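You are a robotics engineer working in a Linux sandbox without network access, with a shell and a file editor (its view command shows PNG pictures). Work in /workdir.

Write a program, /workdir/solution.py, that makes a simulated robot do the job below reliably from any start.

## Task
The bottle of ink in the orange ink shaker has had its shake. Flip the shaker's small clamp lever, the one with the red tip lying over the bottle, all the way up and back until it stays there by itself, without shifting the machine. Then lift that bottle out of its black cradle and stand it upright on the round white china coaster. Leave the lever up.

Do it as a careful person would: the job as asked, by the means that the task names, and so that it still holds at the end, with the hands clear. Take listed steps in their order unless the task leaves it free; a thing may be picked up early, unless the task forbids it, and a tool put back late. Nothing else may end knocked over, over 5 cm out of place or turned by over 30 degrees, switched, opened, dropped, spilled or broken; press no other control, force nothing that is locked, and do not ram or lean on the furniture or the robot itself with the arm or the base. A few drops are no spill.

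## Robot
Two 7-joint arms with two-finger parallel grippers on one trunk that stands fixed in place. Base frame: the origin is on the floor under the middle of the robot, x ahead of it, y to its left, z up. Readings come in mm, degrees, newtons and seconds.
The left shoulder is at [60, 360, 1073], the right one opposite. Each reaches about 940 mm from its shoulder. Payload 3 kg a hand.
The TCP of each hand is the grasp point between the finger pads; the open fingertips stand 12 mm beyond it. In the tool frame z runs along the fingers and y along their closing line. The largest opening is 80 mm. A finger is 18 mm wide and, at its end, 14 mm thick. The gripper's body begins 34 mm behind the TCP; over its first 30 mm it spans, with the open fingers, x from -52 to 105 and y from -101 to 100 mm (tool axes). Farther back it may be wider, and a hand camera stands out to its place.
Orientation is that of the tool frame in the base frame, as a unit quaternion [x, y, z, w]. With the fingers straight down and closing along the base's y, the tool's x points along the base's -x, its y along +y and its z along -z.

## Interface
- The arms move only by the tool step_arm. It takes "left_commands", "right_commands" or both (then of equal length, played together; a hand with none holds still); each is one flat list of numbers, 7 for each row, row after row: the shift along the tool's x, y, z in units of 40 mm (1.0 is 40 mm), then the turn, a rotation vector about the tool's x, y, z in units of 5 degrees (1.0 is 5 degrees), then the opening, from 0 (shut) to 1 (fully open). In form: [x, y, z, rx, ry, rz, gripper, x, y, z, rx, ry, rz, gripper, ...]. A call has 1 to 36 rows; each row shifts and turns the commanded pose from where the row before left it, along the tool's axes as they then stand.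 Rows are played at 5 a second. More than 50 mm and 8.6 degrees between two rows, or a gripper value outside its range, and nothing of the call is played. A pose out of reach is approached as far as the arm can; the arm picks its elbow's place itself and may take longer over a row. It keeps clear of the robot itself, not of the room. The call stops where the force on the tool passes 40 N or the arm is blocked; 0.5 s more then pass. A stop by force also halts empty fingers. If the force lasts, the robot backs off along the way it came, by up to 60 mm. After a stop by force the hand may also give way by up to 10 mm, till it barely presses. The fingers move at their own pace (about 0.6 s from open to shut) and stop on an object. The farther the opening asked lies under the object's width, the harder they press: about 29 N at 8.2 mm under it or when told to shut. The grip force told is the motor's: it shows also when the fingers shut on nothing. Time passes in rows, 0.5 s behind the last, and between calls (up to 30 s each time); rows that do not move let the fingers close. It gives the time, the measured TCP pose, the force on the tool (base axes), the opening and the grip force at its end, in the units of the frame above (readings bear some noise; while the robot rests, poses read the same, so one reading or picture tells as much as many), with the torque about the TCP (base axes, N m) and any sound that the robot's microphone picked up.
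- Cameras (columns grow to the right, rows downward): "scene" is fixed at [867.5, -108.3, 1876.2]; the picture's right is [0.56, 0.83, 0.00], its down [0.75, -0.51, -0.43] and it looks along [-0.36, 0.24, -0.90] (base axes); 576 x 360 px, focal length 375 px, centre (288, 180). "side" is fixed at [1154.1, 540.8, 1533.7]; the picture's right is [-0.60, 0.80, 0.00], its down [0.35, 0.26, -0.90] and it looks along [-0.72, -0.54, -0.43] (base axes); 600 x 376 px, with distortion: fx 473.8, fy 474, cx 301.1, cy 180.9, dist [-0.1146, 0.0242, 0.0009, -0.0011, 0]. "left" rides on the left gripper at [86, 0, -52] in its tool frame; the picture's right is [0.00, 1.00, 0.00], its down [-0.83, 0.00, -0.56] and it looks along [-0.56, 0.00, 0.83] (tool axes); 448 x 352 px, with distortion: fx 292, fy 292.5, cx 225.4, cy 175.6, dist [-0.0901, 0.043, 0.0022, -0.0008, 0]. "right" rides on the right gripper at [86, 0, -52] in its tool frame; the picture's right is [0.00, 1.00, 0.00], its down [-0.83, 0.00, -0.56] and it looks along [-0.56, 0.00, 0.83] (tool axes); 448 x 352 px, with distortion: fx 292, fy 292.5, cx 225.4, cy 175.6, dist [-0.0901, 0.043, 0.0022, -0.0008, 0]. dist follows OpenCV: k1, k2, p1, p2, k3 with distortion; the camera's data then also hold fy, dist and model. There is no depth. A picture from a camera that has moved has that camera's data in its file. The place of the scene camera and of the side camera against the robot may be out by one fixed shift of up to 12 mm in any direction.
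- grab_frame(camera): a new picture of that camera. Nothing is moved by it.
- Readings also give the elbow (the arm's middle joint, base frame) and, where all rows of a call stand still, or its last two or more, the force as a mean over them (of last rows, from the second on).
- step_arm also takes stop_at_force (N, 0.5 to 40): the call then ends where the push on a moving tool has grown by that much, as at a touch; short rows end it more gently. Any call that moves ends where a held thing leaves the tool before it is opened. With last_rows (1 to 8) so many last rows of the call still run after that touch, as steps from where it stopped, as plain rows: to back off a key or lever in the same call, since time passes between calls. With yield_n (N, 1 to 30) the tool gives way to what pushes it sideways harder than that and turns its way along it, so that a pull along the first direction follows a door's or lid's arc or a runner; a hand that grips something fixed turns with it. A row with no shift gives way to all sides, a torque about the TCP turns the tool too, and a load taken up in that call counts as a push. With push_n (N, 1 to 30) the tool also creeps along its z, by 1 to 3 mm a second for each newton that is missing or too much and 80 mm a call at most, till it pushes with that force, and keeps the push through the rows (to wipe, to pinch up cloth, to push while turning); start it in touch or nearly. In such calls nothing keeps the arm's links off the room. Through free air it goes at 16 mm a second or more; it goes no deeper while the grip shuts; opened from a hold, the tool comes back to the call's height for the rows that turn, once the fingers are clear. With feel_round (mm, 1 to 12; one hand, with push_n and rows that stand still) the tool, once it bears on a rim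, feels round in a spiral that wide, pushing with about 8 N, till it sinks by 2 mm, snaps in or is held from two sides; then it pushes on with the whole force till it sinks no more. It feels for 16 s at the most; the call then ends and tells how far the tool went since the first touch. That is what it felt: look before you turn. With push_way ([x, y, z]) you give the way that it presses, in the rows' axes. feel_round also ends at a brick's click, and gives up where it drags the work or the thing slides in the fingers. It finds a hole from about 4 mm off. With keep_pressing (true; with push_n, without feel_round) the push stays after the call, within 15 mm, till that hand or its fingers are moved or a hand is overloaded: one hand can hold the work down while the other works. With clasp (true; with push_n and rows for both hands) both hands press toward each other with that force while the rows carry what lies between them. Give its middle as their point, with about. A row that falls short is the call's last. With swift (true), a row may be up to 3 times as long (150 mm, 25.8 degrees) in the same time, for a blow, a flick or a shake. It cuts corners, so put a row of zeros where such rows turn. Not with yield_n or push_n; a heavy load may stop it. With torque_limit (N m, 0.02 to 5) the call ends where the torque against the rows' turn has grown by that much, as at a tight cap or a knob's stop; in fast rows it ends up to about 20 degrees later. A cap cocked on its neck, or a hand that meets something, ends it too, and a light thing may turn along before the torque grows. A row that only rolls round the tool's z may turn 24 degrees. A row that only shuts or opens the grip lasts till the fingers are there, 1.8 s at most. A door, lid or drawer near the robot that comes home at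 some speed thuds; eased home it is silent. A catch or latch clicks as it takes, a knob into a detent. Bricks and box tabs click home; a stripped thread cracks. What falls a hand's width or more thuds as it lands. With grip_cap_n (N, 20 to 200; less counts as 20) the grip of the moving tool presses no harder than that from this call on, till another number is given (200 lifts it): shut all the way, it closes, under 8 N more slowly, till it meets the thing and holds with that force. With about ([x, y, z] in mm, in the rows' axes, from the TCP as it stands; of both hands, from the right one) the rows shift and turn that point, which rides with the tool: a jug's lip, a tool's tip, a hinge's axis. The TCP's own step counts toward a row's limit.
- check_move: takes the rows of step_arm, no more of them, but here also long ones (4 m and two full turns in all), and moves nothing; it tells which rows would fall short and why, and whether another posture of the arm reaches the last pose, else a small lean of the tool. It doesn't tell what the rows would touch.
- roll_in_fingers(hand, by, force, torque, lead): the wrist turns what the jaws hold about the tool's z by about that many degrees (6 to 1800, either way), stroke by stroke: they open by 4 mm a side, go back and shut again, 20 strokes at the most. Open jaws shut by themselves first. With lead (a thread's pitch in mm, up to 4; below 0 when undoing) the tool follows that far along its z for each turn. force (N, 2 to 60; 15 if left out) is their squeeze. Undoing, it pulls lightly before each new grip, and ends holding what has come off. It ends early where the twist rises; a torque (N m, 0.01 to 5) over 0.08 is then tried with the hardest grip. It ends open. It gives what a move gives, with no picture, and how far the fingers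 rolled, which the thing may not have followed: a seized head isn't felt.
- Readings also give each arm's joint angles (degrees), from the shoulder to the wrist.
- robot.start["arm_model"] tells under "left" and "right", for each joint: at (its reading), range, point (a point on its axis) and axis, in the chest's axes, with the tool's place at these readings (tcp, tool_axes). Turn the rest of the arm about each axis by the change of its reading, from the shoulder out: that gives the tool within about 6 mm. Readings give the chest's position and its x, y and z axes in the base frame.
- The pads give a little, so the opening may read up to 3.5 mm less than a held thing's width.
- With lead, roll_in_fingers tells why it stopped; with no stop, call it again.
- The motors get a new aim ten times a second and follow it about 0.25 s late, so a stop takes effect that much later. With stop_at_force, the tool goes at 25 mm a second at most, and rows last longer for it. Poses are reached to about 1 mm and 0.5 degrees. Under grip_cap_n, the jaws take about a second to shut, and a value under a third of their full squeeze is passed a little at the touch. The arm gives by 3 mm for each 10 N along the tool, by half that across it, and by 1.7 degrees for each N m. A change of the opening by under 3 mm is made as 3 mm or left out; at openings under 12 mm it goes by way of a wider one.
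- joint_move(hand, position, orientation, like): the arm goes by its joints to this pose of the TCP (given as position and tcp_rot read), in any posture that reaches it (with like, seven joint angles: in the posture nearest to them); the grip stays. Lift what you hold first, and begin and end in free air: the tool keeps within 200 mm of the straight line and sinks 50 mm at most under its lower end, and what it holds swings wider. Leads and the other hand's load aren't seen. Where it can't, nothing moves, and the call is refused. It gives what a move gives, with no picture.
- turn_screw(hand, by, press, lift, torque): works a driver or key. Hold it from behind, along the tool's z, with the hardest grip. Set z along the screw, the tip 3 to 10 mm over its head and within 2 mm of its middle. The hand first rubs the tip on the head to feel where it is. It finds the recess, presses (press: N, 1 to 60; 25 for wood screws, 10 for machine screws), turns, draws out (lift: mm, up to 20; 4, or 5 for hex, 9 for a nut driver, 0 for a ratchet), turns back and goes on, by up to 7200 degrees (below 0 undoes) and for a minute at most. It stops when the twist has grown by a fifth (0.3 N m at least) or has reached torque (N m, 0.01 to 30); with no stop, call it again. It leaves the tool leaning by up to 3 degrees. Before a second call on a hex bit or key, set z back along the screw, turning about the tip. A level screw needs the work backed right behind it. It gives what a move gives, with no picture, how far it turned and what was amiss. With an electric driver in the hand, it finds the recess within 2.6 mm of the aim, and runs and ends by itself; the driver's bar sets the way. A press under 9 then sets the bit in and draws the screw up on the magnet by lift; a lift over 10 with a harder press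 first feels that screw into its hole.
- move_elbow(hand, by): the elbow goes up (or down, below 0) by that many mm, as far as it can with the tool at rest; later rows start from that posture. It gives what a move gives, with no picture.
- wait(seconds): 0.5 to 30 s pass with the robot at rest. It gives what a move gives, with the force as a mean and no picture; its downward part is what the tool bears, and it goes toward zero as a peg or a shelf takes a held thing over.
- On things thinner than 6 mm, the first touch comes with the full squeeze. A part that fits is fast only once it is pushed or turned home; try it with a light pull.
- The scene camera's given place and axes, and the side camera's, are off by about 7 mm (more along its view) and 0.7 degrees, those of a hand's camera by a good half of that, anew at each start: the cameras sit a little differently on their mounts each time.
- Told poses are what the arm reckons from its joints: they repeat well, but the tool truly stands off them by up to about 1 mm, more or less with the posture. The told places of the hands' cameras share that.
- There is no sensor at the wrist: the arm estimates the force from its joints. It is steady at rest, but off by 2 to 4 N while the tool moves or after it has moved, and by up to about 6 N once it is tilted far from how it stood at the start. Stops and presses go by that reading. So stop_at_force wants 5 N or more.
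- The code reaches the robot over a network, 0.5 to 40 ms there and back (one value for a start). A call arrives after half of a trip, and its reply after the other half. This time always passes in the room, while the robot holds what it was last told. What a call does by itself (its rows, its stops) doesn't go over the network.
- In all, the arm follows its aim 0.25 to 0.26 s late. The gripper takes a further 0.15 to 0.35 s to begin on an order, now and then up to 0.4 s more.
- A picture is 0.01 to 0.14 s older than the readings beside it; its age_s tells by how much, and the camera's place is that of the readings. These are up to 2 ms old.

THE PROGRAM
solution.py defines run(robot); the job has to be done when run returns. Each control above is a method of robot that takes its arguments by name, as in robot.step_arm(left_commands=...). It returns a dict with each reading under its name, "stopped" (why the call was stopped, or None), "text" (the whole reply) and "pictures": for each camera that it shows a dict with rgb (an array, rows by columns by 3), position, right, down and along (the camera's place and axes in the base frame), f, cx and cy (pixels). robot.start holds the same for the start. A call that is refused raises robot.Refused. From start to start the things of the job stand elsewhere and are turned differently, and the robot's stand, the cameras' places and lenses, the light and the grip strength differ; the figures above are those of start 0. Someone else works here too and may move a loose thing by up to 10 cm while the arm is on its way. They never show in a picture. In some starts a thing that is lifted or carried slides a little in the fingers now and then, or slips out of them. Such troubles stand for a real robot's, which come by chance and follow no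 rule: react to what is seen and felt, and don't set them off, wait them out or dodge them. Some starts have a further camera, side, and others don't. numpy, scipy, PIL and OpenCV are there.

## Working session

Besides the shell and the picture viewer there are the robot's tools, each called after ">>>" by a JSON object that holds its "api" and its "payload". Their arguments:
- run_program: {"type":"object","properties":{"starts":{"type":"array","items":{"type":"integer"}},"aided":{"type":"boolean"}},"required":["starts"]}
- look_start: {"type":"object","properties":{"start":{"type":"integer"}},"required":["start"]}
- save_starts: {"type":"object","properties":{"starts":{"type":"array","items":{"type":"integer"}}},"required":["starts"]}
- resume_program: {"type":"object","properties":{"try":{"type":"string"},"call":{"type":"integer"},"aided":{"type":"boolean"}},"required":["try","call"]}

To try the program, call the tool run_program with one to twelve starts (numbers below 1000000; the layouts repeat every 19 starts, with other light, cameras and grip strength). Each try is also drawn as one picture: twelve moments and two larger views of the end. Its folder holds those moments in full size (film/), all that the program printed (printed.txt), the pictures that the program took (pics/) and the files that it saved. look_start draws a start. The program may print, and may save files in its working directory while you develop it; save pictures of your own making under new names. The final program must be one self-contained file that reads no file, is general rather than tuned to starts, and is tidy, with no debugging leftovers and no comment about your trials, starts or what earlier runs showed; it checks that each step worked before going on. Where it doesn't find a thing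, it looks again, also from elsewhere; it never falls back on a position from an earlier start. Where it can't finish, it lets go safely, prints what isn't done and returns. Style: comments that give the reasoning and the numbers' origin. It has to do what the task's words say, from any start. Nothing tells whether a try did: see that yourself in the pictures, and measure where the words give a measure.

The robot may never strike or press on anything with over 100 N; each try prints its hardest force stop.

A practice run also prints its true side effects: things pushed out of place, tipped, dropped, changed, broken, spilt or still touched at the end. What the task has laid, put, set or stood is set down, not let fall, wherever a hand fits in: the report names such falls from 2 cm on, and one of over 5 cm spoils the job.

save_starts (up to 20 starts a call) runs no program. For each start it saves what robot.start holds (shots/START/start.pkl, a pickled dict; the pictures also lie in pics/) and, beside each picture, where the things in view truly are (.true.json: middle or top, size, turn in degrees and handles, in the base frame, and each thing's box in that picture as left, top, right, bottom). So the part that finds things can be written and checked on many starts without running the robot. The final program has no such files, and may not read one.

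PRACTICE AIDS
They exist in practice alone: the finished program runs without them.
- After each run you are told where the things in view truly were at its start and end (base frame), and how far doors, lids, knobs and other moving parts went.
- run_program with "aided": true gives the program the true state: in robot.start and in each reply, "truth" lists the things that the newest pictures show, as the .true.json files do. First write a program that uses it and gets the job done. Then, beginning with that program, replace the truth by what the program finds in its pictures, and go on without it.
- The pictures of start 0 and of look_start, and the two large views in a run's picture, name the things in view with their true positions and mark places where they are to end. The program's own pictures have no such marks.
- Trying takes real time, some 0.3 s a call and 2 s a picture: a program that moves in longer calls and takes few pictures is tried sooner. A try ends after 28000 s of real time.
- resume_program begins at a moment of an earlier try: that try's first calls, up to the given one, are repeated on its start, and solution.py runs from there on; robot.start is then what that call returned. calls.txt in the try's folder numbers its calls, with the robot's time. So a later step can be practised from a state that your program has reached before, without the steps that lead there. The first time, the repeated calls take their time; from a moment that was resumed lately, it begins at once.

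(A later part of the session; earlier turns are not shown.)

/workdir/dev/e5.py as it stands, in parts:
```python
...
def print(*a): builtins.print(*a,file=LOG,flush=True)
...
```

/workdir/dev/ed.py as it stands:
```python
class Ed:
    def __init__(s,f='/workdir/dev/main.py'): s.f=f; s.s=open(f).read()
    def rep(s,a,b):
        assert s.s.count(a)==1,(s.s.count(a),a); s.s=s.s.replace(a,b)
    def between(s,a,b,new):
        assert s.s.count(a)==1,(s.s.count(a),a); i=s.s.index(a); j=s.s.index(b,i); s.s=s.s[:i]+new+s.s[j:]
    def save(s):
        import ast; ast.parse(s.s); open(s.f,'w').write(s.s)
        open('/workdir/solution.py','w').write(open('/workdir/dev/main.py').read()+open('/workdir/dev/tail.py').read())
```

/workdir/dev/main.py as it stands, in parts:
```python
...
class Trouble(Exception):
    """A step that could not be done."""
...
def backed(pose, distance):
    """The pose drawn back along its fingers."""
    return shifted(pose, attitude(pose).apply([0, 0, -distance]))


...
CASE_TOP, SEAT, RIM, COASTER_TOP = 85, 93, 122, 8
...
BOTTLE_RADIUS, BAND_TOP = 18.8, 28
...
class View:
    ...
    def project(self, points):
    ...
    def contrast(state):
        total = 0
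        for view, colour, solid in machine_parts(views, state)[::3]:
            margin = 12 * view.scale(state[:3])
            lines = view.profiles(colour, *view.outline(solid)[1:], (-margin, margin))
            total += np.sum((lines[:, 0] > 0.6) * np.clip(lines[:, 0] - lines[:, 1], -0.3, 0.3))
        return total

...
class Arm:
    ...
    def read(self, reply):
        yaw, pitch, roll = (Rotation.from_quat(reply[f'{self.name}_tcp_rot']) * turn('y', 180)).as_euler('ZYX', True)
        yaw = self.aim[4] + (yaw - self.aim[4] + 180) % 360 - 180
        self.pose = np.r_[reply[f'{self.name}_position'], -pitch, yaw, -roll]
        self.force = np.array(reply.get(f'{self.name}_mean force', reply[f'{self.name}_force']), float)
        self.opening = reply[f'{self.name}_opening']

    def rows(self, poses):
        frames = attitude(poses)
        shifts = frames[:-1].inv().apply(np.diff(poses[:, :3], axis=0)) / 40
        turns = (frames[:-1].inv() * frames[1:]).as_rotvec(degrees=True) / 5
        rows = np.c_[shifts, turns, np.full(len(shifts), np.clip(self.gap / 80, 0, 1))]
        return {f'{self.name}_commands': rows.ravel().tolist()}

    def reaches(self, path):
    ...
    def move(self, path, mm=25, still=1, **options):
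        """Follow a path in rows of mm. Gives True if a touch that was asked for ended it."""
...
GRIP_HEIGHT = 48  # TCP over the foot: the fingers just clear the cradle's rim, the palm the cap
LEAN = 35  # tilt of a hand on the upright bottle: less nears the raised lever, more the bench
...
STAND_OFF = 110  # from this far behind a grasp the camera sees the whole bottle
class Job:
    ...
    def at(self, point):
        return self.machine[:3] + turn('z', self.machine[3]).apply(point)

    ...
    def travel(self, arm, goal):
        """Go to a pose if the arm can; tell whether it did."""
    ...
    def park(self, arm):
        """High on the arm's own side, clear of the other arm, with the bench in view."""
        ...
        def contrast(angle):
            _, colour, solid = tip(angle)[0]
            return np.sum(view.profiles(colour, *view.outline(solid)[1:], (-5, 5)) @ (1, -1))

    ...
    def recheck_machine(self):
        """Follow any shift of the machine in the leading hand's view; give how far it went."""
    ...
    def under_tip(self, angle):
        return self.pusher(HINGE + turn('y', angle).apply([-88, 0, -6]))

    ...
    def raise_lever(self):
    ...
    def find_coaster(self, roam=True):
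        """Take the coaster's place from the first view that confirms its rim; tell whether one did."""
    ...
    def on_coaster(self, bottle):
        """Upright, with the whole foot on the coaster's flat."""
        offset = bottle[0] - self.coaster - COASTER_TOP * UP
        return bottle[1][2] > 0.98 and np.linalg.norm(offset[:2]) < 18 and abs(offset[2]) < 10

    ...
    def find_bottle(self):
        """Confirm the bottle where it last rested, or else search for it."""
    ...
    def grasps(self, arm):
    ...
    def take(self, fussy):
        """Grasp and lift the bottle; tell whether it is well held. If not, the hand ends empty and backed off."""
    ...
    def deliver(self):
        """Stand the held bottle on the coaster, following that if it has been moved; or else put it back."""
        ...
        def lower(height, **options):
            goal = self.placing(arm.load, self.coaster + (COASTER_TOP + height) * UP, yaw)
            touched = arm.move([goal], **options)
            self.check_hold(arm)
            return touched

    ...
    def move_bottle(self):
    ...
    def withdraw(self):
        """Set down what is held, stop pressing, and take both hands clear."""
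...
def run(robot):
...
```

```bash
cd /workdir; for s in 3048 3050 3051 3052 3053 3057; do echo == $s; grep "MARGIN" runs/023_start$s/log.txt | cut -c1-170; grep "> survey" runs/023_start$s/log.txt | tail -1 | cut -c1-200; done; sed -n 66,84p runs/016_start2010/log.txt | cut -c1-200
```

```text
== 3048
MARGIN right 60 [ 610.9   43.8 1240.6   20.    49.6    0. ] right hand would fall short: row 3, 4 (row 3: the arm would meet the other arm; short by 8.0 mm and 0.0 degree
MARGIN right 60 [ 669.4   25.9 1148.5   35.    69.6    0. ] right hand would fall short: row 1 (row 1: the arm would meet the other arm; short by 5.0 mm and 0.0 degrees; 
MARGIN left 45 [ 784.9  179.2 1151.2   48.     0.1   28. ] left hand would fall short: row 5, 6, 7, 8, 9, 10, 11, 12 (row 5: the arm would meet the other arm; short by 13
  > survey None ([736.49 179.76 880.07  -0.35   0.12   2.44], [1.4  0.98 3.53 0.05 0.02 0.13], [0.42 0.61 1.   0.6  0.69 1.  ])
== 3050
MARGIN left 60 [ 834.5  129.5 1151.8   48.    -0.1   28. ] left hand would fall short: row 4, 5, 6, 7, 8, 9, 10, 11, 12, 13, 14 (row 4: the arm would meet the other arm; 
  > survey None ([786.54 129.77 880.75   0.02   0.18   2.66], [0.56 3.9  1.58 0.26 0.11 0.22], [0.45 0.65 1.   0.58 0.64 1.  ])
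== 3051
MARGIN right 60 [ 611.6   -7.6 1242.3   20.    50.     0. ] right hand would fall short: row 3, 4 (row 3: the arm would meet the other arm; short by 7.0 mm and 0.0 degree
MARGIN right 60 [ 670.2  -25.1 1150.2   35.    70.     0. ] right hand would fall short: row 1 (row 1: the arm would meet the other arm; short by 5.0 mm and 0.0 degrees; 
MARGIN left 45 [ 784.8  128.9 1152.9   48.    -0.    28. ] left hand would fall short: row 5, 6, 7, 8, 9, 10, 11, 12, 13, 14 (row 5: the arm would meet the other arm; sho
  > survey None ([736.3  129.2  881.77   0.01   0.34   2.52], [ 1.57  2.62  4.13  0.   -0.17 -0.01], [0.49 0.57 0.96 0.54 0.65 1.  ])
== 3052
MARGIN left 60 [ 834.   181.4 1152.1   48.     0.3   28. ] left hand would fall short: row 4, 5, 6, 7, 8, 9, 10, 11, 12, 13, 14 (row 4: the arm would meet the other arm; 
  > survey None ([786.16 181.24 881.01   0.14  -0.05   2.9 ], [ 0.11  3.7  -2.45 -0.02  0.01  0.07], [0.5  0.44 1.   0.65 0.57 1.  ])
== 3053
MARGIN right 60 [ 610.1  -57.1 1241.2   20.    49.8    0. ] right hand would fall short: row 2, 3 (row 2: the arm would meet the other arm; short by 6.0 mm and 0.0 degree
MARGIN right 60 [ 668.6  -74.9 1149.    35.    69.8    0. ] right hand would fall short: row 1 (row 1: the arm would meet the other arm; short by 4.0 mm and 0.0 degrees; 
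MARGIN left 45 [ 783.8   79.1 1151.7   48.    -0.1   28. ] left hand would fall short: row 5, 6, 7, 8, 9, 10, 11, 12, 13, 14 (row 5: the arm would meet the other arm; sho
  > survey None ([735.37  79.15 880.58  -0.22   0.41   2.73], [ 3.67  4.88 -4.13  0.1   0.05  0.22], [0.47 0.54 1.   0.56 0.62 1.  ])
== 3057
MARGIN left 45 [ 834.7   78.5 1149.9   48.     0.    28. ] left hand would fall short: row 5, 6, 7, 8, 9, 10, 11, 12, 13, 14 (row 5: the arm would meet the other arm; sho
  > survey None ([785.69  79.51 878.81  -0.09   0.25   2.49], [-0.99 -1.05 -7.57 -0.05  0.21  0.16], [0.62 0.51 0.99 0.82 0.56 1.  ])
  > fit_coaster ([ 648.42 -140.45  878.49], 1.00) 
  > plan_placing [ 648.42 -140.45  934.49   35.02   20.46    0.  ] 
  > plan [ 737.39  131.2  1019.55   35.      0.14    0.  ] 
66 t78.3 r 2 [ 673.3  128.6 1109. ] F [ 0.9  2.2 -2.3] o 69.5 B [ 736.  130. 1014.] t0 L-100.0   
67    pic right
  > fit_bottle (([737.13 131.5  971.53], [0. 0. 1.]), [0.81]) 
68 t79.7 r 4 [ 707.1  129.3 1060. ] F [ 0.6  2.  -1.9] o 69.5 B [ 736.  130. 1014.] t0 L-100.0   
69 t82.4 r 11 [ 735.9  129.4 1020. ] F [-0.2  2.3  1.8] o 69.5 B [ 737.  130. 1014.] t0 L-100.0   
70 t84.0 r 1 [ 735.7  129.4 1019.9] F [0.1 2.5 1.4] o 36.5 B [ 2.3 -0.4 -5.9] t0 L-100.0   
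71 t86.8 r 11 [ 735.5  129.1 1092.4] F [ 0.6  0.8 -2.3] o 36.7 B [ 1.5 -0.1 -5.4] t0 L-100.0   
72    pic right
  > fit_bottle (([ 737.05  129.6  1044.87], [-0.    0.01  1.  ]), [0.   0.41]) 
  > fit_bottle (([ 737.05  129.62 1044.89], [-0.    0.01  1.  ]), [0.   0.41]) 
  > check_hold True ([25.93  0.65 39.86], [-0.57  0.01 -0.82])
  > take True 
  > plan_placing [ 647.36 -141.53  934.02   34.7    20.46    0.  ] 
74 t88.6 r 22 [ 717.2   73.4 1093. ] F [ 0.   2.8 -0.8] o 0.0 B [651.  11. 941.] t68 L-100.0 stopped in row 6 (right hand): the held thing left the tool; the commanded   
75 t90.1 r 2 [ 717.1   73.7 1093.4] F [-0.2  3.4 -1.5] o 70.1 B [606. -68. 899.] t90 L-100.0   
  > deliver ([ 737.05  129.6  1044.87], [-0.    0.01  1.  ]) 
```

```bash
cd /workdir; awk 'length>120{print FILENAME": "FNR": "length}' dev/main.py
python - <<'E'
import ast,collections,re
src=open('dev/main.py').read(); t=ast.parse(src)
names=collections.Counter(re.findall(r'[A-Za-z_]\w*',re.sub(r'#.*','',src)))
for n in ast.walk(t):
    if isinstance(n,(ast.FunctionDef,ast.ClassDef)) and names[n.name]<2: print('unused def',n.name)
    if isinstance(n,ast.Attribute) and isinstance(n.ctx,ast.Store) and names[n.attr]<2: print('unused attr',n.attr)
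for n in t.body:
    if isinstance(n,ast.Assign):
        for x in ast.walk(n):
            if isinstance(x,ast.Name) and isinstance(x.ctx,ast.Store) and names[x.id]<2: print('unused const',x.id)
for f in ast.walk(t):
    if isinstance(f,ast.FunctionDef):
        st={x.id for x in ast.walk(f) if isinstance(x,ast.Name) and isinstance(x.ctx,ast.Store)}|{a.arg for a in f.args.args}
        ld={x.id for x in ast.walk(f) if isinstance(x,ast.Name) and isinstance(x.ctx,ast.Load)}
        u=st-ld-{'_','self'}
        if u: print('unused local',f.name,u)
        if not ast.get_docstring(f) and f.end_lineno-f.lineno>5: print('no doc',f.name,f.lineno)
E
grep -n -i "trial\|\btry\b\|tries\|\bstart\|\brun\b\|earlier\|debug\|print(" dev/main.py
```

```text
dev/main.py: 980: 123
unused def run
no doc run 1004
no doc __init__ 134
no doc project 169
no doc contrast 300
no doc __init__ 391
no doc reaches 416
no doc __init__ 507
no doc raise_lever 712
no doc grasps 852
no doc move_bottle 976
248:def fit(parts, guess, spread, reach=12, start=None):
256:    now = np.array(guess if start is None else start, float)
397:        self.read(robot.start)
452:                                      like=self.robot.start[f'{self.name}_joint angles'])
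510:        self.fixed = {name: np.zeros(6) for name in robot.start['pictures'] if name not in ('left', 'right')}
537:    def route(self, start, goal):
539:        if self.machine is None or np.linalg.norm((goal - start)[:3]) < 30 and np.abs(goal - start)[3:].max() < 20:
541:        needed = min(self.clearance([start], GRIPPER), self.clearance([goal], GRIPPER), 20) - 2
543:            path = [at_height(start, max(start[2], height)), at_height(goal, max(goal[2], height)), goal]
544:            if self.clearance([start, *path], GRIPPER) >= needed:
994:                try:
1001:                        print(f'The {arm.name} hand stays where it is: {trouble}.')
1004:def run(robot):
1012:        try:
1017:            print('The lever is up and the bottle stands on the coaster.')
1020:            print(f'Held up: {trouble}.')
1022:    print('Not done:', '; '.join(name for name, _ in stages[done:]))
```

```bash
cd /workdir; python - <<'E'
import sys; sys.path.insert(0,'dev')
from ed import Ed
e=Ed()
e.rep('''    def project(self, points):
''','''    def project(self, points):
        """Pixels of points, by OpenCV's lens model."""
''')
e.rep('''    def contrast(state):
        total = 0
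''','''    def contrast(state):  # orange inside the case's outline and less so outside, 12 mm to each side
        total = 0
''')
e.rep('''    def rows(self, poses):
''','''    def rows(self, poses):
        """The steps between poses in step_arm's units: 40 mm, 5 degrees, and the 80 mm opening."""
''')
e.rep('''    def reaches(self, path):
''','''    def reaches(self, path):
        """Whether the arm can follow a path from where it stands, clear of the other arm."""
''')
e.rep('''        for first in range(0, len(poses) - 1, 36):
''','''        for first in range(0, len(poses) - 1, 36):  # a call takes 36 rows
''')
e.rep('''        for height in self.machine[2] + np.array([225, 340]):
''','''        for height in self.machine[2] + np.array([225, 340]):  # some 50 mm over the cap, and over the raised tip
''')
e.rep('''        # An error in the camera's mount turns with the hand and the machine doesn't, so
        # views in unlike attitudes tell the two apart.
''','''        # An error in the camera's mount turns with the hand and the machine doesn't, so views in
        # unlike attitudes tell the two apart. The other hand looks from its own side, clear of the first.
''')
e.rep('''        def finger(y, z):  # the lower edge of the shut fingertips, the hand lying off to its own side
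''','''        # The lower edge of the shut fingertips goes on the front corner of the case's top, far from the
        # edge that it would tip about. The hand lies off to its own side and leaves the lever's arc free.
        def finger(y, z):
''')
e.rep('''    def under_tip(self, angle):
''','''    def under_tip(self, angle):
        """The pose that touches the middle of the red tip's underside, with the lever at an angle."""
''')
e.rep('''        arm.move([entry, self.under_tip(angle)], mm=8)
''','''        arm.move([entry, self.under_tip(angle)], mm=8)
        # Four readings short of the stop give the friction; then steps of 2 mm keep the push on the stop light.
''')
e.rep('''    def raise_lever(self):
''','''    def raise_lever(self):
        """Push the lever till it is seen at its back stop, within the 3 degrees that a picture tells surely."""
''')
e.rep('''        """Upright, with the whole foot on the coaster's flat."""
''','''        """Upright, with the whole foot on the coaster's flat (radii of 19 and 38 mm)."""
''')
e.rep('''    def grasps(self, arm):
''','''    def grasps(self, arm):
        """The poses in which a hand has room to take the resting bottle, the best first."""
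''')
e.rep('''        if abs(arm.opening - 2 * BOTTLE_RADIUS) < 4:
''','''        if abs(arm.opening - 2 * BOTTLE_RADIUS) < 4:  # the pads give by up to 3.5 mm
''')
e.rep('''        lower(12, mm=4, still=0, stop_at_force=10)
''','''        lower(12, mm=4, still=0, stop_at_force=10)
        # The touch ends the last stretch: 6 N is just over the force reading's error while the arm moves.
''')
e.between("    def move_bottle(self):","    def withdraw(self):",'''    def move_bottle(self):
        """Take and deliver the bottle till it is seen standing on the coaster with the hand off it."""
        self.park(self.other)
        if not self.find_coaster():
            raise Trouble('the coaster is nowhere to be seen')
        at_cradle = np.r_[self.at((0, 0, SEAT + GRIP_HEIGHT)), LEAN, self.machine[3], 0]
        if self.travel(self.hand, backed(at_cradle, STAND_OFF)):
            self.recheck_machine()
        for attempt in range(7):  # six takes, of which the last three accept a slid bottle, and a last look
            self.find_bottle()
            if self.find_coaster(roam=attempt == 0) and self.set_down and self.on_coaster(self.bottle):
                return
            if attempt < 6 and self.take(fussy=attempt < 3):
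                self.deliver()
        raise Trouble('the bottle does not stand on the coaster')

''')
e.rep('''def run(robot):
''','''def run(robot):
    """Do the job's stages in order, and print how far they got."""
''')
e.save()
E
awk 'length>120{print FILENAME": "FNR": "length}' dev/main.py; cp dev/main.py solution.py; python -c "import solution"; grep -n "open(\|import " solution.py; md5sum solution.py
```

```text
11:import copy
12:import itertools
14:import cv2
15:import numpy as np
16:from scipy.spatial.transform import Rotation
86e8b7f25769c22b2d00e40dcb7ecf14  solution.py
```

>>> {"api": "run_program", "payload": {"starts": [41000,41001,41002,41003,41004,41005,41006,41007,41008,41009]}}

```text
start 41000: the program ran to its end; ended at 125 s after 98 calls; force stops 0; side effects: none; picture: runs/024_start41000/film.png
truly, at the start (base frame, mm): ink shaker clamp middle [768.0, 80.0, 1065.0], turned to -2.5 degrees (shut -100.0, open 0.0); red ink bottle middle [786.0, 80.0, 1014.0], turned 90.0 degrees; china coaster middle [748.0, -78.0, 884.0], turned 103.0 degrees; ink shaker power switch middle [671.0, 120.0, 923.0], turned to 0.0 degrees (shut 0.0, open 90.0)
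truly, at the end (base frame, mm): ink shaker clamp middle [836.0, 80.0, 1120.0], turned to -100.0 degrees (shut -100.0, open 0.0); red ink bottle middle [748.0, -77.0, 929.0], turned 133.0 degrees; china coaster middle [748.0, -78.0, 884.0], turned 104.0 degrees
truly, parts that move: ink shaker clamp turns from -100 (shut) to 0 (open) degrees: -2.5 at the start, -100 to -2.5 on the way, -100 at the end; ink shaker power switch turns from 0 (shut) to 90 (open) degrees: 0 at the start, 0 to 0 on the way, 0 at the end; ink shaker cradle slides from -6 (shut) to 6 (open) mm: -0 at the start, -0.1 to 0.2 on the way, 0 at the end; inking bench left drawer slides from 0 (shut) to 360 (open) mm: 0 at the start, 0 to 0 on the way, 0 at the end; blue brayer roller turns from 0 (shut) to 360 (open) degrees: -0.6 at the start, -0.6 to -0.6 on the way, -0.6 at the end; red brayer roller turns from 0 (shut) to 360 (open) degrees: -0.6 at the start, -0.6 to -0.6 on the way, -0.6 at the end
The lever is up and the bottle stands on the coaster.

start 41001: the program ran to its end; ended at 113 s after 88 calls; force stops 0; side effects: none; picture: runs/024_start41001/film.png
truly, at the start (base frame, mm): ink shaker clamp middle [718.0, 130.0, 1065.0], turned to -2.5 degrees (shut -100.0, open 0.0); red ink bottle middle [736.0, 130.0, 1014.0], turned 90.0 degrees; china coaster middle [591.0, -113.0, 884.0], turned -105.0 degrees
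truly, at the end (base frame, mm): ink shaker clamp middle [786.0, 130.0, 1120.0], turned to -100.0 degrees (shut -100.0, open 0.0); red ink bottle middle [591.0, -112.0, 929.0], turned 48.0 degrees; china coaster middle [591.0, -113.0, 884.0], turned -105.0 degrees
truly, parts that move: ink shaker clamp turns from -100 (shut) to 0 (open) degrees: -2.5 at the start, -100 to -2.5 on the way, -100 at the end; ink shaker cradle slides from -6 (shut) to 6 (open) mm: -0 at the start, -0.2 to 0.1 on the way, -0 at the end; ink shaker power switch turns from 0 (shut) to 90 (open) degrees: 0 at the start, 0 to 0 on the way, 0 at the end; inking bench left drawer slides from 0 (shut) to 360 (open) mm: 0 at the start, 0 to 0 on the way, 0 at the end; blue brayer roller turns from 0 (shut) to 360 (open) degrees: -0.6 at the start, -0.6 to -0.6 on the way, -0.6 at the end; red brayer roller turns from 0 (shut) to 360 (open) degrees: -0.6 at the start, -0.6 to -0.6 on the way, -0.6 at the end
The lever is up and the bottle stands on the coaster.

start 41002: the program ran to its end; ended at 129 s after 101 calls; force stops 0; side effects: none; picture: runs/024_start41002/film.png
truly, at the start (base frame, mm): ink shaker clamp middle [718.0, 130.0, 1065.0], turned to -2.5 degrees (shut -100.0, open 0.0); red ink bottle middle [736.0, 130.0, 1014.0], turned 90.0 degrees; china coaster middle [703.0, -87.0, 884.0], turned 110.0 degrees; ink shaker power switch middle [621.0, 170.0, 923.0], turned to 0.0 degrees (shut 0.0, open 90.0); ink shaker cradle middle [749.0, 130.0, 992.0], slid to -0.0 (shut -6.0, open 6.0)
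truly, at the end (base frame, mm): ink shaker clamp middle [785.0, 130.0, 1120.0], turned to -100.0 degrees (shut -100.0, open 0.0); red ink bottle middle [701.0, -86.0, 929.0], turned 55.0 degrees; china coaster middle [703.0, -87.0, 884.0], turned 110.0 degrees
truly, parts that move: ink shaker clamp turns from -100 (shut) to 0 (open) degrees: -2.5 at the start, -100 to -2.5 on the way, -100 at the end; ink shaker power switch turns from 0 (shut) to 90 (open) degrees: 0 at the start, 0 to 0 on the way, 0 at the end; ink shaker cradle slides from -6 (shut) to 6 (open) mm: -0 at the start, -0.1 to 0.2 on the way, -0 at the end; inking bench left drawer slides from 0 (shut) to 360 (open) mm: 0 at the start, 0 to 0 on the way, 0 at the end; blue brayer roller turns from 0 (shut) to 360 (open) degrees: -0.6 at the start, -0.6 to -0.6 on the way, -0.6 at the end; red brayer roller turns from 0 (shut) to 360 (open) degrees: -0.6 at the start, -0.6 to -0.6 on the way, -0.6 at the end
The lever is up and the bottle stands on the coaster.

start 41003: the program ran to its end; ended at 128 s after 102 calls; force stops 0; side effects: none; picture: runs/024_start41003/film.png
truly, at the start (base frame, mm): ink shaker clamp middle [718.0, 130.0, 1065.0], turned to -2.5 degrees (shut -100.0, open 0.0); red ink bottle middle [736.0, 130.0, 1014.0], turned 90.0 degrees; china coaster middle [568.0, -285.0, 884.0], turned 2.0 degrees; ink shaker cradle middle [749.0, 130.0, 992.0], slid to -0.0 (shut -6.0, open 6.0); ink shaker power switch middle [621.0, 170.0, 923.0], turned to 0.0 degrees (shut 0.0, open 90.0); ink shaker middle [736.0, 130.0, 922.0], turned -90.0 degrees
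truly, at the end (base frame, mm): ink shaker clamp middle [786.0, 130.0, 1120.0], turned to -100.0 degrees (shut -100.0, open 0.0); red ink bottle middle [568.0, -285.0, 929.0], turned 37.0 degrees; china coaster middle [568.0, -285.0, 884.0], turned 2.0 degrees
truly, parts that move: ink shaker clamp turns from -100 (shut) to 0 (open) degrees: -2.5 at the start, -100 to -2.5 on the way, -100 at the end; ink shaker cradle slides from -6 (shut) to 6 (open) mm: -0 at the start, -0.3 to 0.1 on the way, -0 at the end; ink shaker power switch turns from 0 (shut) to 90 (open) degrees: 0 at the start, 0 to 0 on the way, 0 at the end; inking bench left drawer slides from 0 (shut) to 360 (open) mm: 0 at the start, 0 to 0 on the way, 0 at the end; blue brayer roller turns from 0 (shut) to 360 (open) degrees: -0.6 at the start, -0.6 to -0.6 on the way, -0.6 at the end; red brayer roller turns from 0 (shut) to 360 (open) degrees: -0.6 at the start, -0.6 to -0.6 on the way, -0.6 at the end
The lever is up and the bottle stands on the coaster.

start 41004: the program ran to its end; ended at 111 s after 88 calls; force stops 0; side effects: none; picture: runs/024_start41004/film.png
truly, at the start (base frame, mm): ink shaker clamp middle [768.0, 80.0, 1065.0], turned to -2.5 degrees (shut -100.0, open 0.0); red ink bottle middle [786.0, 80.0, 1014.0], turned 90.0 degrees; china coaster middle [664.0, -121.0, 884.0], turned -109.0 degrees
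truly, at the end (base frame, mm): ink shaker clamp middle [836.0, 80.0, 1120.0], turned to -100.0 degrees (shut -100.0, open 0.0); red ink bottle middle [661.0, -122.0, 929.0], turned 62.0 degrees; china coaster middle [664.0, -121.0, 884.0], turned -109.0 degrees
truly, parts that move: ink shaker clamp turns from -100 (shut) to 0 (open) degrees: -2.5 at the start, -100 to -2.5 on the way, -100 at the end; ink shaker cradle slides from -6 (shut) to 6 (open) mm: -0 at the start, -0.5 to -0 on the way, -0 at the end; ink shaker power switch turns from 0 (shut) to 90 (open) degrees: 0 at the start, 0 to 0 on the way, 0 at the end; inking bench left drawer slides from 0 (shut) to 360 (open) mm: 0 at the start, 0 to 0 on the way, 0 at the end; blue brayer roller turns from 0 (shut) to 360 (open) degrees: -0.6 at the start, -0.6 to -0.6 on the way, -0.6 at the end; red brayer roller turns from 0 (shut) to 360 (open) degrees: -0.6 at the start, -0.6 to -0.6 on the way, -0.6 at the end
The lever is up and the bottle stands on the coaster.

start 41005: the program ran to its end; ended at 111 s after 91 calls; force stops 0; side effects: none; picture: runs/024_start41005/film.png
truly, at the start (base frame, mm): ink shaker clamp middle [718.0, 80.0, 1065.0], turned to -2.5 degrees (shut -100.0, open 0.0); red ink bottle middle [736.0, 80.0, 1014.0], turned 90.0 degrees; china coaster middle [662.0, -106.0, 884.0], turned 78.0 degrees; ink shaker cradle middle [749.0, 80.0, 992.0], slid to -0.0 (shut -6.0, open 6.0)
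truly, at the end (base frame, mm): ink shaker clamp middle [786.0, 80.0, 1120.0], turned to -100.0 degrees (shut -100.0, open 0.0); red ink bottle middle [662.0, -104.0, 929.0], turned 102.0 degrees; china coaster middle [662.0, -106.0, 884.0], turned 78.0 degrees
truly, parts that move: ink shaker clamp turns from -100 (shut) to 0 (open) degrees: -2.5 at the start, -100 to -2.5 on the way, -100 at the end; ink shaker cradle slides from -6 (shut) to 6 (open) mm: -0 at the start, -0.1 to 0.3 on the way, -0 at the end; ink shaker power switch turns from 0 (shut) to 90 (open) degrees: 0 at the start, 0 to 0 on the way, 0 at the end; inking bench left drawer slides from 0 (shut) to 360 (open) mm: 0 at the start, 0 to 0 on the way, 0 at the end; blue brayer roller turns from 0 (shut) to 360 (open) degrees: -0.6 at the start, -0.6 to -0.6 on the way, -0.6 at the end; red brayer roller turns from 0 (shut) to 360 (open) degrees: -0.6 at the start, -0.6 to -0.6 on the way, -0.6 at the end
The lever is up and the bottle stands on the coaster.

start 41006: the program ran to its end; ended at 111 s after 87 calls; force stops 0; side effects: none; picture: runs/024_start41006/film.png
truly, at the start (base frame, mm): ink shaker clamp middle [718.0, 130.0, 1065.0], turned to -2.5 degrees (shut -100.0, open 0.0); red ink bottle middle [736.0, 130.0, 1014.0], turned 90.0 degrees; china coaster middle [600.0, -46.0, 884.0], turned 56.0 degrees; ink shaker cradle middle [749.0, 130.0, 992.0], slid to -0.0 (shut -6.0, open 6.0); ink shaker power switch middle [621.0, 170.0, 923.0], turned to 0.0 degrees (shut 0.0, open 90.0)
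truly, at the end (base frame, mm): ink shaker clamp middle [786.0, 130.0, 1120.0], turned to -100.0 degrees (shut -100.0, open 0.0); red ink bottle middle [599.0, -46.0, 929.0], turned 73.0 degrees; china coaster middle [600.0, -46.0, 884.0], turned 56.0 degrees
truly, parts that move: ink shaker clamp turns from -100 (shut) to 0 (open) degrees: -2.5 at the start, -100 to -2.5 on the way, -100 at the end; ink shaker cradle slides from -6 (shut) to 6 (open) mm: -0 at the start, -0.2 to 0.2 on the way, -0 at the end; ink shaker power switch turns from 0 (shut) to 90 (open) degrees: 0 at the start, 0 to 0 on the way, 0 at the end; inking bench left drawer slides from 0 (shut) to 360 (open) mm: 0 at the start, 0 to 0 on the way, 0 at the end; blue brayer roller turns from 0 (shut) to 360 (open) degrees: -0.6 at the start, -0.6 to -0.6 on the way, -0.6 at the end
The lever is up and the bottle stands on the coaster.

start 41007: the program ran to its end; ended at 116 s after 90 calls; force stops 0; side effects: none; picture: runs/024_start41007/film.png
truly, at the start (base frame, mm): ink shaker clamp middle [718.0, 130.0, 1065.0], turned to -2.5 degrees (shut -100.0, open 0.0); red ink bottle middle [736.0, 130.0, 1014.0], turned 90.0 degrees; china coaster middle [686.0, -188.0, 884.0], turned 84.0 degrees
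truly, at the end (base frame, mm): ink shaker clamp middle [786.0, 130.0, 1120.0], turned to -100.0 degrees (shut -100.0, open 0.0); red ink bottle middle [687.0, -187.0, 929.0], turned 49.0 degrees; china coaster middle [686.0, -188.0, 884.0], turned 84.0 degrees
truly, parts that move: ink shaker clamp turns from -100 (shut) to 0 (open) degrees: -2.5 at the start, -100 to -2.5 on the way, -100 at the end; ink shaker cradle slides from -6 (shut) to 6 (open) mm: -0 at the start, -0.2 to 0.1 on the way, 0 at the end; ink shaker power switch turns from 0 (shut) to 90 (open) degrees: 0 at the start, 0 to 0 on the way, 0 at the end; inking bench left drawer slides from 0 (shut) to 360 (open) mm: 0 at the start, 0 to 0 on the way, 0 at the end; blue brayer roller turns from 0 (shut) to 360 (open) degrees: -0.6 at the start, -0.6 to -0.6 on the way, -0.6 at the end; red brayer roller turns from 0 (shut) to 360 (open) degrees: -0.6 at the start, -0.6 to -0.6 on the way, -0.6 at the end
The lever is up and the bottle stands on the coaster.

start 41008: the program ran to its end; ended at 125 s after 102 calls; force stops 0; side effects: none; picture: runs/024_start41008/film.png
truly, at the start (base frame, mm): ink shaker clamp middle [718.0, 130.0, 1065.0], turned to -2.5 degrees (shut -100.0, open 0.0); red ink bottle middle [736.0, 130.0, 1014.0], turned 90.0 degrees; china coaster middle [591.0, -107.0, 884.0], turned 65.0 degrees; ink shaker power switch middle [621.0, 170.0, 923.0], turned to 0.0 degrees (shut 0.0, open 90.0); ink shaker cradle middle [749.0, 130.0, 992.0], slid to -0.0 (shut -6.0, open 6.0)
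truly, at the end (base frame, mm): ink shaker clamp middle [786.0, 130.0, 1120.0], turned to -100.0 degrees (shut -100.0, open 0.0); red ink bottle middle [592.0, -108.0, 929.0], turned 50.0 degrees; china coaster middle [591.0, -107.0, 884.0], turned 65.0 degrees
truly, parts that move: ink shaker clamp turns from -100 (shut) to 0 (open) degrees: -2.5 at the start, -100 to -2.5 on the way, -100 at the end; ink shaker power switch turns from 0 (shut) to 90 (open) degrees: 0 at the start, 0 to 0 on the way, 0 at the end; ink shaker cradle slides from -6 (shut) to 6 (open) mm: -0 at the start, -0.2 to 0.2 on the way, -0 at the end; inking bench left drawer slides from 0 (shut) to 360 (open) mm: 0 at the start, 0 to 0 on the way, 0 at the end; blue brayer roller turns from 0 (shut) to 360 (open) degrees: -0.6 at the start, -0.6 to -0.6 on the way, -0.6 at the end; red brayer roller turns from 0 (shut) to 360 (open) degrees: -0.6 at the start, -0.6 to -0.6 on the way, -0.6 at the end
The lever is up and the bottle stands on the coaster.

start 41009: the program ran to its end; ended at 111 s after 85 calls; force stops 0; side effects: none; picture: runs/024_start41009/film.png
truly, at the start (base frame, mm): ink shaker clamp middle [718.0, 130.0, 1065.0], turned to -2.5 degrees (shut -100.0, open 0.0); red ink bottle middle [736.0, 130.0, 1014.0], turned 90.0 degrees; china coaster middle [633.0, -80.0, 884.0], turned 136.0 degrees; ink shaker power switch middle [621.0, 170.0, 923.0], turned to 0.0 degrees (shut 0.0, open 90.0); ink shaker cradle middle [749.0, 130.0, 992.0], slid to -0.0 (shut -6.0, open 6.0)
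truly, at the end (base frame, mm): ink shaker clamp middle [786.0, 130.0, 1120.0], turned to -100.0 degrees (shut -100.0, open 0.0); red ink bottle middle [634.0, -79.0, 929.0], turned 44.0 degrees; china coaster middle [633.0, -80.0, 884.0], turned 136.0 degrees
truly, parts that move: ink shaker clamp turns from -100 (shut) to 0 (open) degrees: -2.5 at the start, -100 to -2.5 on the way, -100 at the end; ink shaker power switch turns from 0 (shut) to 90 (open) degrees: 0 at the start, 0 to 0 on the way, 0 at the end; ink shaker cradle slides from -6 (shut) to 6 (open) mm: -0 at the start, -0.4 to -0 on the way, -0 at the end; inking bench left drawer slides from 0 (shut) to 360 (open) mm: 0 at the start, 0 to 0 on the way, 0 at the end; blue brayer roller turns from 0 (shut) to 360 (open) degrees: -0.6 at the start, -0.6 to -0.6 on the way, -0.6 at the end; red brayer roller turns from 0 (shut) to 360 (open) degrees: -0.6 at the start, -0.6 to -0.6 on the way, -0.6 at the end
The lever is up and the bottle stands on the coaster.
```

>>> {"api": "run_program", "payload": {"starts": [41010,41011,41012,41013,41014,41015,41016,41017,41018,41019]}}

```text
start 41010: the program ran to its end; ended at 116 s after 87 calls; force stops 0; side effects: none; picture: runs/025_start41010/film.png
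truly, at the start (base frame, mm): ink shaker clamp middle [718.0, 180.0, 1065.0], turned to -2.5 degrees (shut -100.0, open 0.0); red ink bottle middle [736.0, 180.0, 1014.0], turned 90.0 degrees; china coaster middle [613.0, -84.0, 884.0], turned -149.0 degrees; ink shaker power switch middle [621.0, 220.0, 923.0], turned to 0.0 degrees (shut 0.0, open 90.0)
truly, at the end (base frame, mm): ink shaker clamp middle [785.0, 180.0, 1120.0], turned to -100.0 degrees (shut -100.0, open 0.0); red ink bottle middle [613.0, -84.0, 929.0], turned 51.0 degrees; china coaster middle [613.0, -84.0, 884.0], turned -149.0 degrees; ink shaker power switch middle [621.0, 220.0, 923.0], turned to 0.0 degrees (shut 0.0, open 90.0)
truly, parts that move: ink shaker clamp turns from -100 (shut) to 0 (open) degrees: -2.5 at the start, -100 to -2.5 on the way, -100 at the end; ink shaker power switch turns from 0 (shut) to 90 (open) degrees: 0 at the start, 0 to 0 on the way, 0 at the end; ink shaker cradle slides from -6 (shut) to 6 (open) mm: -0 at the start, -0.3 to 0.1 on the way, -0 at the end; inking bench left drawer slides from 0 (shut) to 360 (open) mm: 0 at the start, 0 to 0 on the way, 0 at the end; blue brayer roller turns from 0 (shut) to 360 (open) degrees: -0.6 at the start, -0.6 to -0.6 on the way, -0.6 at the end; red brayer roller turns from 0 (shut) to 360 (open) degrees: -0.6 at the start, -0.6 to -0.6 on the way, -0.6 at the end
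The lever is up and the bottle stands on the coaster.

start 41011: the program ran to its end; ended at 112 s after 90 calls; force stops 0; side effects: none; picture: runs/025_start41011/film.png
truly, at the start (base frame, mm): ink shaker clamp middle [718.0, 130.0, 1065.0], turned to -2.5 degrees (shut -100.0, open 0.0); red ink bottle middle [736.0, 130.0, 1014.0], turned 90.0 degrees; china coaster middle [660.0, -195.0, 884.0], turned 150.0 degrees; ink shaker power switch middle [621.0, 170.0, 923.0], turned to 0.0 degrees (shut 0.0, open 90.0); ink shaker cradle middle [749.0, 130.0, 992.0], slid to -0.0 (shut -6.0, open 6.0); ink shaker middle [736.0, 130.0, 922.0], turned -90.0 degrees
truly, at the end (base frame, mm): ink shaker clamp middle [786.0, 130.0, 1120.0], turned to -100.0 degrees (shut -100.0, open 0.0); red ink bottle middle [661.0, -193.0, 929.0], turned 47.0 degrees; china coaster middle [660.0, -195.0, 884.0], turned 150.0 degrees
truly, parts that move: ink shaker clamp turns from -100 (shut) to 0 (open) degrees: -2.5 at the start, -100 to -2.5 on the way, -100 at the end; ink shaker power switch turns from 0 (shut) to 90 (open) degrees: 0 at the start, 0 to 0 on the way, 0 at the end; ink shaker cradle slides from -6 (shut) to 6 (open) mm: -0 at the start, -0.2 to 0.3 on the way, 0 at the end; inking bench left drawer slides from 0 (shut) to 360 (open) mm: 0 at the start, 0 to 0 on the way, 0 at the end; blue brayer roller turns from 0 (shut) to 360 (open) degrees: -0.6 at the start, -0.6 to -0.6 on the way, -0.6 at the end; red brayer roller turns from 0 (shut) to 360 (open) degrees: -0.6 at the start, -0.6 to -0.6 on the way, -0.6 at the end
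The lever is up and the bottle stands on the coaster.

start 41012: the program ran to its end; ended at 110 s after 89 calls; force stops 0; side effects: none; picture: runs/025_start41012/film.png
truly, at the start (base frame, mm): ink shaker clamp middle [768.0, 130.0, 1065.0], turned to -2.5 degrees (shut -100.0, open 0.0); red ink bottle middle [786.0, 130.0, 1014.0], turned 90.0 degrees; china coaster middle [719.0, -136.0, 884.0], turned -156.0 degrees; ink shaker cradle middle [799.0, 130.0, 992.0], slid to -0.0 (shut -6.0, open 6.0); ink shaker power switch middle [671.0, 170.0, 923.0], turned to 0.0 degrees (shut 0.0, open 90.0)
truly, at the end (base frame, mm): ink shaker clamp middle [836.0, 130.0, 1120.0], turned to -100.0 degrees (shut -100.0, open 0.0); red ink bottle middle [719.0, -135.0, 929.0], turned 54.0 degrees; china coaster middle [719.0, -136.0, 884.0], turned -156.0 degrees
truly, parts that move: ink shaker clamp turns from -100 (shut) to 0 (open) degrees: -2.5 at the start, -100 to -2.5 on the way, -100 at the end; ink shaker cradle slides from -6 (shut) to 6 (open) mm: -0 at the start, -0.2 to -0 on the way, -0 at the end; ink shaker power switch turns from 0 (shut) to 90 (open) degrees: 0 at the start, 0 to 0 on the way, 0 at the end; inking bench left drawer slides from 0 (shut) to 360 (open) mm: 0 at the start, 0 to 0 on the way, 0 at the end; blue brayer roller turns from 0 (shut) to 360 (open) degrees: -0.6 at the start, -0.6 to -0.6 on the way, -0.6 at the end; red brayer roller turns from 0 (shut) to 360 (open) degrees: -0.6 at the start, -0.6 to -0.6 on the way, -0.6 at the end
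The lever is up and the bottle stands on the coaster.

start 41013: the program ran to its end; ended at 111 s after 89 calls; force stops 0; side effects: none; picture: runs/025_start41013/film.png
truly, at the start (base frame, mm): ink shaker clamp middle [718.0, 130.0, 1065.0], turned to -2.5 degrees (shut -100.0, open 0.0); red ink bottle middle [736.0, 130.0, 1014.0], turned 90.0 degrees; china coaster middle [712.0, -58.0, 884.0], turned 179.0 degrees
truly, at the end (base frame, mm): ink shaker clamp middle [786.0, 130.0, 1120.0], turned to -100.0 degrees (shut -100.0, open 0.0); red ink bottle middle [710.0, -58.0, 929.0], turned 107.0 degrees; china coaster middle [712.0, -58.0, 884.0], turned 179.0 degrees
truly, parts that move: ink shaker clamp turns from -100 (shut) to 0 (open) degrees: -2.5 at the start, -100 to -2.5 on the way, -100 at the end; ink shaker cradle slides from -6 (shut) to 6 (open) mm: -0 at the start, -0.1 to -0 on the way, -0 at the end; ink shaker power switch turns from 0 (shut) to 90 (open) degrees: 0 at the start, 0 to 0 on the way, 0 at the end; inking bench left drawer slides from 0 (shut) to 360 (open) mm: 0 at the start, 0 to 0 on the way, 0 at the end; blue brayer roller turns from 0 (shut) to 360 (open) degrees: -0.6 at the start, -0.6 to -0.6 on the way, -0.6 at the end; red brayer roller turns from 0 (shut) to 360 (open) degrees: -0.6 at the start, -0.6 to -0.6 on the way, -0.6 at the end
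The lever is up and the bottle stands on the coaster.

start 41014: the program ran to its end; ended at 112 s after 88 calls; force stops 0; side effects: none; picture: runs/025_start41014/film.png
truly, at the start (base frame, mm): ink shaker clamp middle [768.0, 180.0, 1065.0], turned to -2.5 degrees (shut -100.0, open 0.0); red ink bottle middle [786.0, 180.0, 1014.0], turned 90.0 degrees; china coaster middle [759.0, -90.0, 884.0], turned -136.0 degrees
truly, at the end (base frame, mm): ink shaker clamp middle [835.0, 180.0, 1120.0], turned to -100.0 degrees (shut -100.0, open 0.0); red ink bottle middle [758.0, -89.0, 929.0], turned 58.0 degrees; china coaster middle [759.0, -90.0, 884.0], turned -136.0 degrees
truly, parts that move: ink shaker clamp turns from -100 (shut) to 0 (open) degrees: -2.5 at the start, -100 to -2.5 on the way, -100 at the end; ink shaker cradle slides from -6 (shut) to 6 (open) mm: -0 at the start, -0.1 to 0.1 on the way, -0 at the end; ink shaker power switch turns from 0 (shut) to 90 (open) degrees: 0 at the start, 0 to 0 on the way, 0 at the end; inking bench left drawer slides from 0 (shut) to 360 (open) mm: 0 at the start, 0 to 0 on the way, 0 at the end; blue brayer roller turns from 0 (shut) to 360 (open) degrees: -0.6 at the start, -0.6 to -0.6 on the way, -0.6 at the end; red brayer roller turns from 0 (shut) to 360 (open) degrees: -0.6 at the start, -0.6 to -0.6 on the way, -0.6 at the end
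The lever is up and the bottle stands on the coaster.

start 41015: the program ran to its end; ended at 113 s after 92 calls; force stops 0; side effects: none; picture: runs/025_start41015/film.png
truly, at the start (base frame, mm): ink shaker clamp middle [718.0, 80.0, 1065.0], turned to -2.5 degrees (shut -100.0, open 0.0); red ink bottle middle [736.0, 80.0, 1014.0], turned 90.0 degrees; china coaster middle [596.0, -167.0, 884.0], turned -104.0 degrees
truly, at the end (base frame, mm): ink shaker clamp middle [786.0, 80.0, 1120.0], turned to -100.0 degrees (shut -100.0, open 0.0); red ink bottle middle [595.0, -166.0, 929.0], turned 46.0 degrees; china coaster middle [596.0, -167.0, 884.0], turned -104.0 degrees
truly, parts that move: ink shaker clamp turns from -100 (shut) to 0 (open) degrees: -2.5 at the start, -100 to -2.5 on the way, -100 at the end; ink shaker cradle slides from -6 (shut) to 6 (open) mm: -0 at the start, -0.3 to 0.1 on the way, 0 at the end; ink shaker power switch turns from 0 (shut) to 90 (open) degrees: 0 at the start, 0 to 0 on the way, 0 at the end; inking bench left drawer slides from 0 (shut) to 360 (open) mm: 0 at the start, 0 to 0 on the way, 0 at the end; blue brayer roller turns from 0 (shut) to 360 (open) degrees: -0.6 at the start, -0.6 to -0.6 on the way, -0.6 at the end; red brayer roller turns from 0 (shut) to 360 (open) degrees: -0.6 at the start, -0.6 to -0.6 on the way, -0.6 at the end
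The lever is up and the bottle stands on the coaster.

start 41016: the program ran to its end; ended at 134 s after 107 calls; force stops 0; side effects: none; picture: runs/025_start41016/film.png
truly, at the start (base frame, mm): ink shaker clamp middle [718.0, 130.0, 1065.0], turned to -2.5 degrees (shut -100.0, open 0.0); red ink bottle middle [736.0, 130.0, 1014.0], turned 90.0 degrees; china coaster middle [582.0, -114.0, 884.0], turned 169.0 degrees
truly, at the end (base frame, mm): ink shaker clamp middle [786.0, 130.0, 1120.0], turned to -100.0 degrees (shut -100.0, open 0.0); red ink bottle middle [581.0, -113.0, 929.0], turned 48.0 degrees; china coaster middle [582.0, -114.0, 884.0], turned 169.0 degrees
truly, parts that move: ink shaker clamp turns from -100 (shut) to 0 (open) degrees: -2.5 at the start, -100 to -2.5 on the way, -100 at the end; ink shaker cradle slides from -6 (shut) to 6 (open) mm: -0 at the start, -0 to -0 on the way, -0 at the end; ink shaker power switch turns from 0 (shut) to 90 (open) degrees: 0 at the start, 0 to 0 on the way, 0 at the end; inking bench left drawer slides from 0 (shut) to 360 (open) mm: 0 at the start, 0 to 0 on the way, 0 at the end; blue brayer roller turns from 0 (shut) to 360 (open) degrees: -0.6 at the start, -0.6 to -0.6 on the way, -0.6 at the end; red brayer roller turns from 0 (shut) to 360 (open) degrees: -0.6 at the start, -0.6 to -0.6 on the way, -0.6 at the end
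The lever is up and the bottle stands on the coaster.

start 41017: the program ran to its end; ended at 117 s after 91 calls; force stops 0; side effects: none; picture: runs/025_start41017/film.png
truly, at the start (base frame, mm): ink shaker clamp middle [718.0, 130.0, 1065.0], turned to -2.5 degrees (shut -100.0, open 0.0); red ink bottle middle [736.0, 130.0, 1014.0], turned 90.0 degrees; china coaster middle [651.0, -143.0, 884.0], turned -85.0 degrees; ink shaker power switch middle [621.0, 170.0, 923.0], turned to 0.0 degrees (shut 0.0, open 90.0); ink shaker cradle middle [749.0, 130.0, 992.0], slid to -0.0 (shut -6.0, open 6.0)
truly, at the end (base frame, mm): ink shaker clamp middle [786.0, 130.0, 1120.0], turned to -100.0 degrees (shut -100.0, open 0.0); red ink bottle middle [649.0, -142.0, 929.0], turned 50.0 degrees; china coaster middle [651.0, -143.0, 884.0], turned -85.0 degrees
truly, parts that move: ink shaker clamp turns from -100 (shut) to 0 (open) degrees: -2.5 at the start, -100 to -2.5 on the way, -100 at the end; ink shaker power switch turns from 0 (shut) to 90 (open) degrees: 0 at the start, 0 to 0 on the way, 0 at the end; ink shaker cradle slides from -6 (shut) to 6 (open) mm: -0 at the start, -0 to -0 on the way, -0 at the end; inking bench left drawer slides from 0 (shut) to 360 (open) mm: 0 at the start, 0 to 0 on the way, 0 at the end; blue brayer roller turns from 0 (shut) to 360 (open) degrees: -0.6 at the start, -0.6 to -0.6 on the way, -0.6 at the end; red brayer roller turns from 0 (shut) to 360 (open) degrees: -0.6 at the start, -0.6 to -0.6 on the way, -0.6 at the end
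The lever is up and the bottle stands on the coaster.

start 41018: the program ran to its end; ended at 116 s after 90 calls; force stops 0; side effects: none; picture: runs/025_start41018/film.png
truly, at the start (base frame, mm): ink shaker clamp middle [718.0, 180.0, 1065.0], turned to -2.5 degrees (shut -100.0, open 0.0); red ink bottle middle [736.0, 180.0, 1014.0], turned 90.0 degrees; china coaster middle [654.0, -37.0, 884.0], turned 21.0 degrees
truly, at the end (base frame, mm): ink shaker clamp middle [787.0, 180.0, 1120.0], turned to -100.0 degrees (shut -100.0, open 0.0); red ink bottle middle [653.0, -36.0, 929.0], turned 56.0 degrees; china coaster middle [654.0, -37.0, 884.0], turned 21.0 degrees; ink shaker power switch middle [622.0, 221.0, 923.0], turned to 0.0 degrees (shut 0.0, open 90.0)
truly, parts that move: ink shaker clamp turns from -100 (shut) to 0 (open) degrees: -2.5 at the start, -100 to -2.5 on the way, -100 at the end; ink shaker cradle slides from -6 (shut) to 6 (open) mm: -0 at the start, -0 to -0 on the way, -0 at the end; ink shaker power switch turns from 0 (shut) to 90 (open) degrees: 0 at the start, 0 to 0 on the way, 0 at the end; inking bench left drawer slides from 0 (shut) to 360 (open) mm: 0 at the start, 0 to 0 on the way, 0 at the end; blue brayer roller turns from 0 (shut) to 360 (open) degrees: -0.6 at the start, -0.6 to -0.6 on the way, -0.6 at the end; red brayer roller turns from 0 (shut) to 360 (open) degrees: -0.6 at the start, -0.6 to -0.6 on the way, -0.6 at the end
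The lever is up and the bottle stands on the coaster.

start 41019: the program ran to its end; ended at 124 s after 97 calls; force stops 0; side effects: none; picture: runs/025_start41019/film.png
truly, at the start (base frame, mm): ink shaker clamp middle [768.0, 80.0, 1065.0], turned to -2.5 degrees (shut -100.0, open 0.0); red ink bottle middle [786.0, 80.0, 1014.0], turned 90.0 degrees; china coaster middle [748.0, -78.0, 884.0], turned 103.0 degrees; ink shaker power switch middle [671.0, 120.0, 923.0], turned to 0.0 degrees (shut 0.0, open 90.0); ink shaker cradle middle [799.0, 80.0, 992.0], slid to -0.0 (shut -6.0, open 6.0)
truly, at the end (base frame, mm): ink shaker clamp middle [835.0, 80.0, 1120.0], turned to -100.0 degrees (shut -100.0, open 0.0); red ink bottle middle [749.0, -78.0, 929.0], turned 132.0 degrees; china coaster middle [748.0, -78.0, 884.0], turned 103.0 degrees
truly, parts that move: ink shaker clamp turns from -100 (shut) to 0 (open) degrees: -2.5 at the start, -100 to -2.5 on the way, -100 at the end; ink shaker power switch turns from 0 (shut) to 90 (open) degrees: 0 at the start, 0 to 0 on the way, 0 at the end; ink shaker cradle slides from -6 (shut) to 6 (open) mm: -0 at the start, -0 to 0.5 on the way, 0 at the end; inking bench left drawer slides from 0 (shut) to 360 (open) mm: 0 at the start, 0 to 0 on the way, 0 at the end; blue brayer roller turns from 0 (shut) to 360 (open) degrees: -0.6 at the start, -0.6 to -0.6 on the way, -0.6 at the end; red brayer roller turns from 0 (shut) to 360 (open) degrees: -0.6 at the start, -0.6 to -0.6 on the way, -0.6 at the end
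The lever is up and the bottle stands on the coaster.
```

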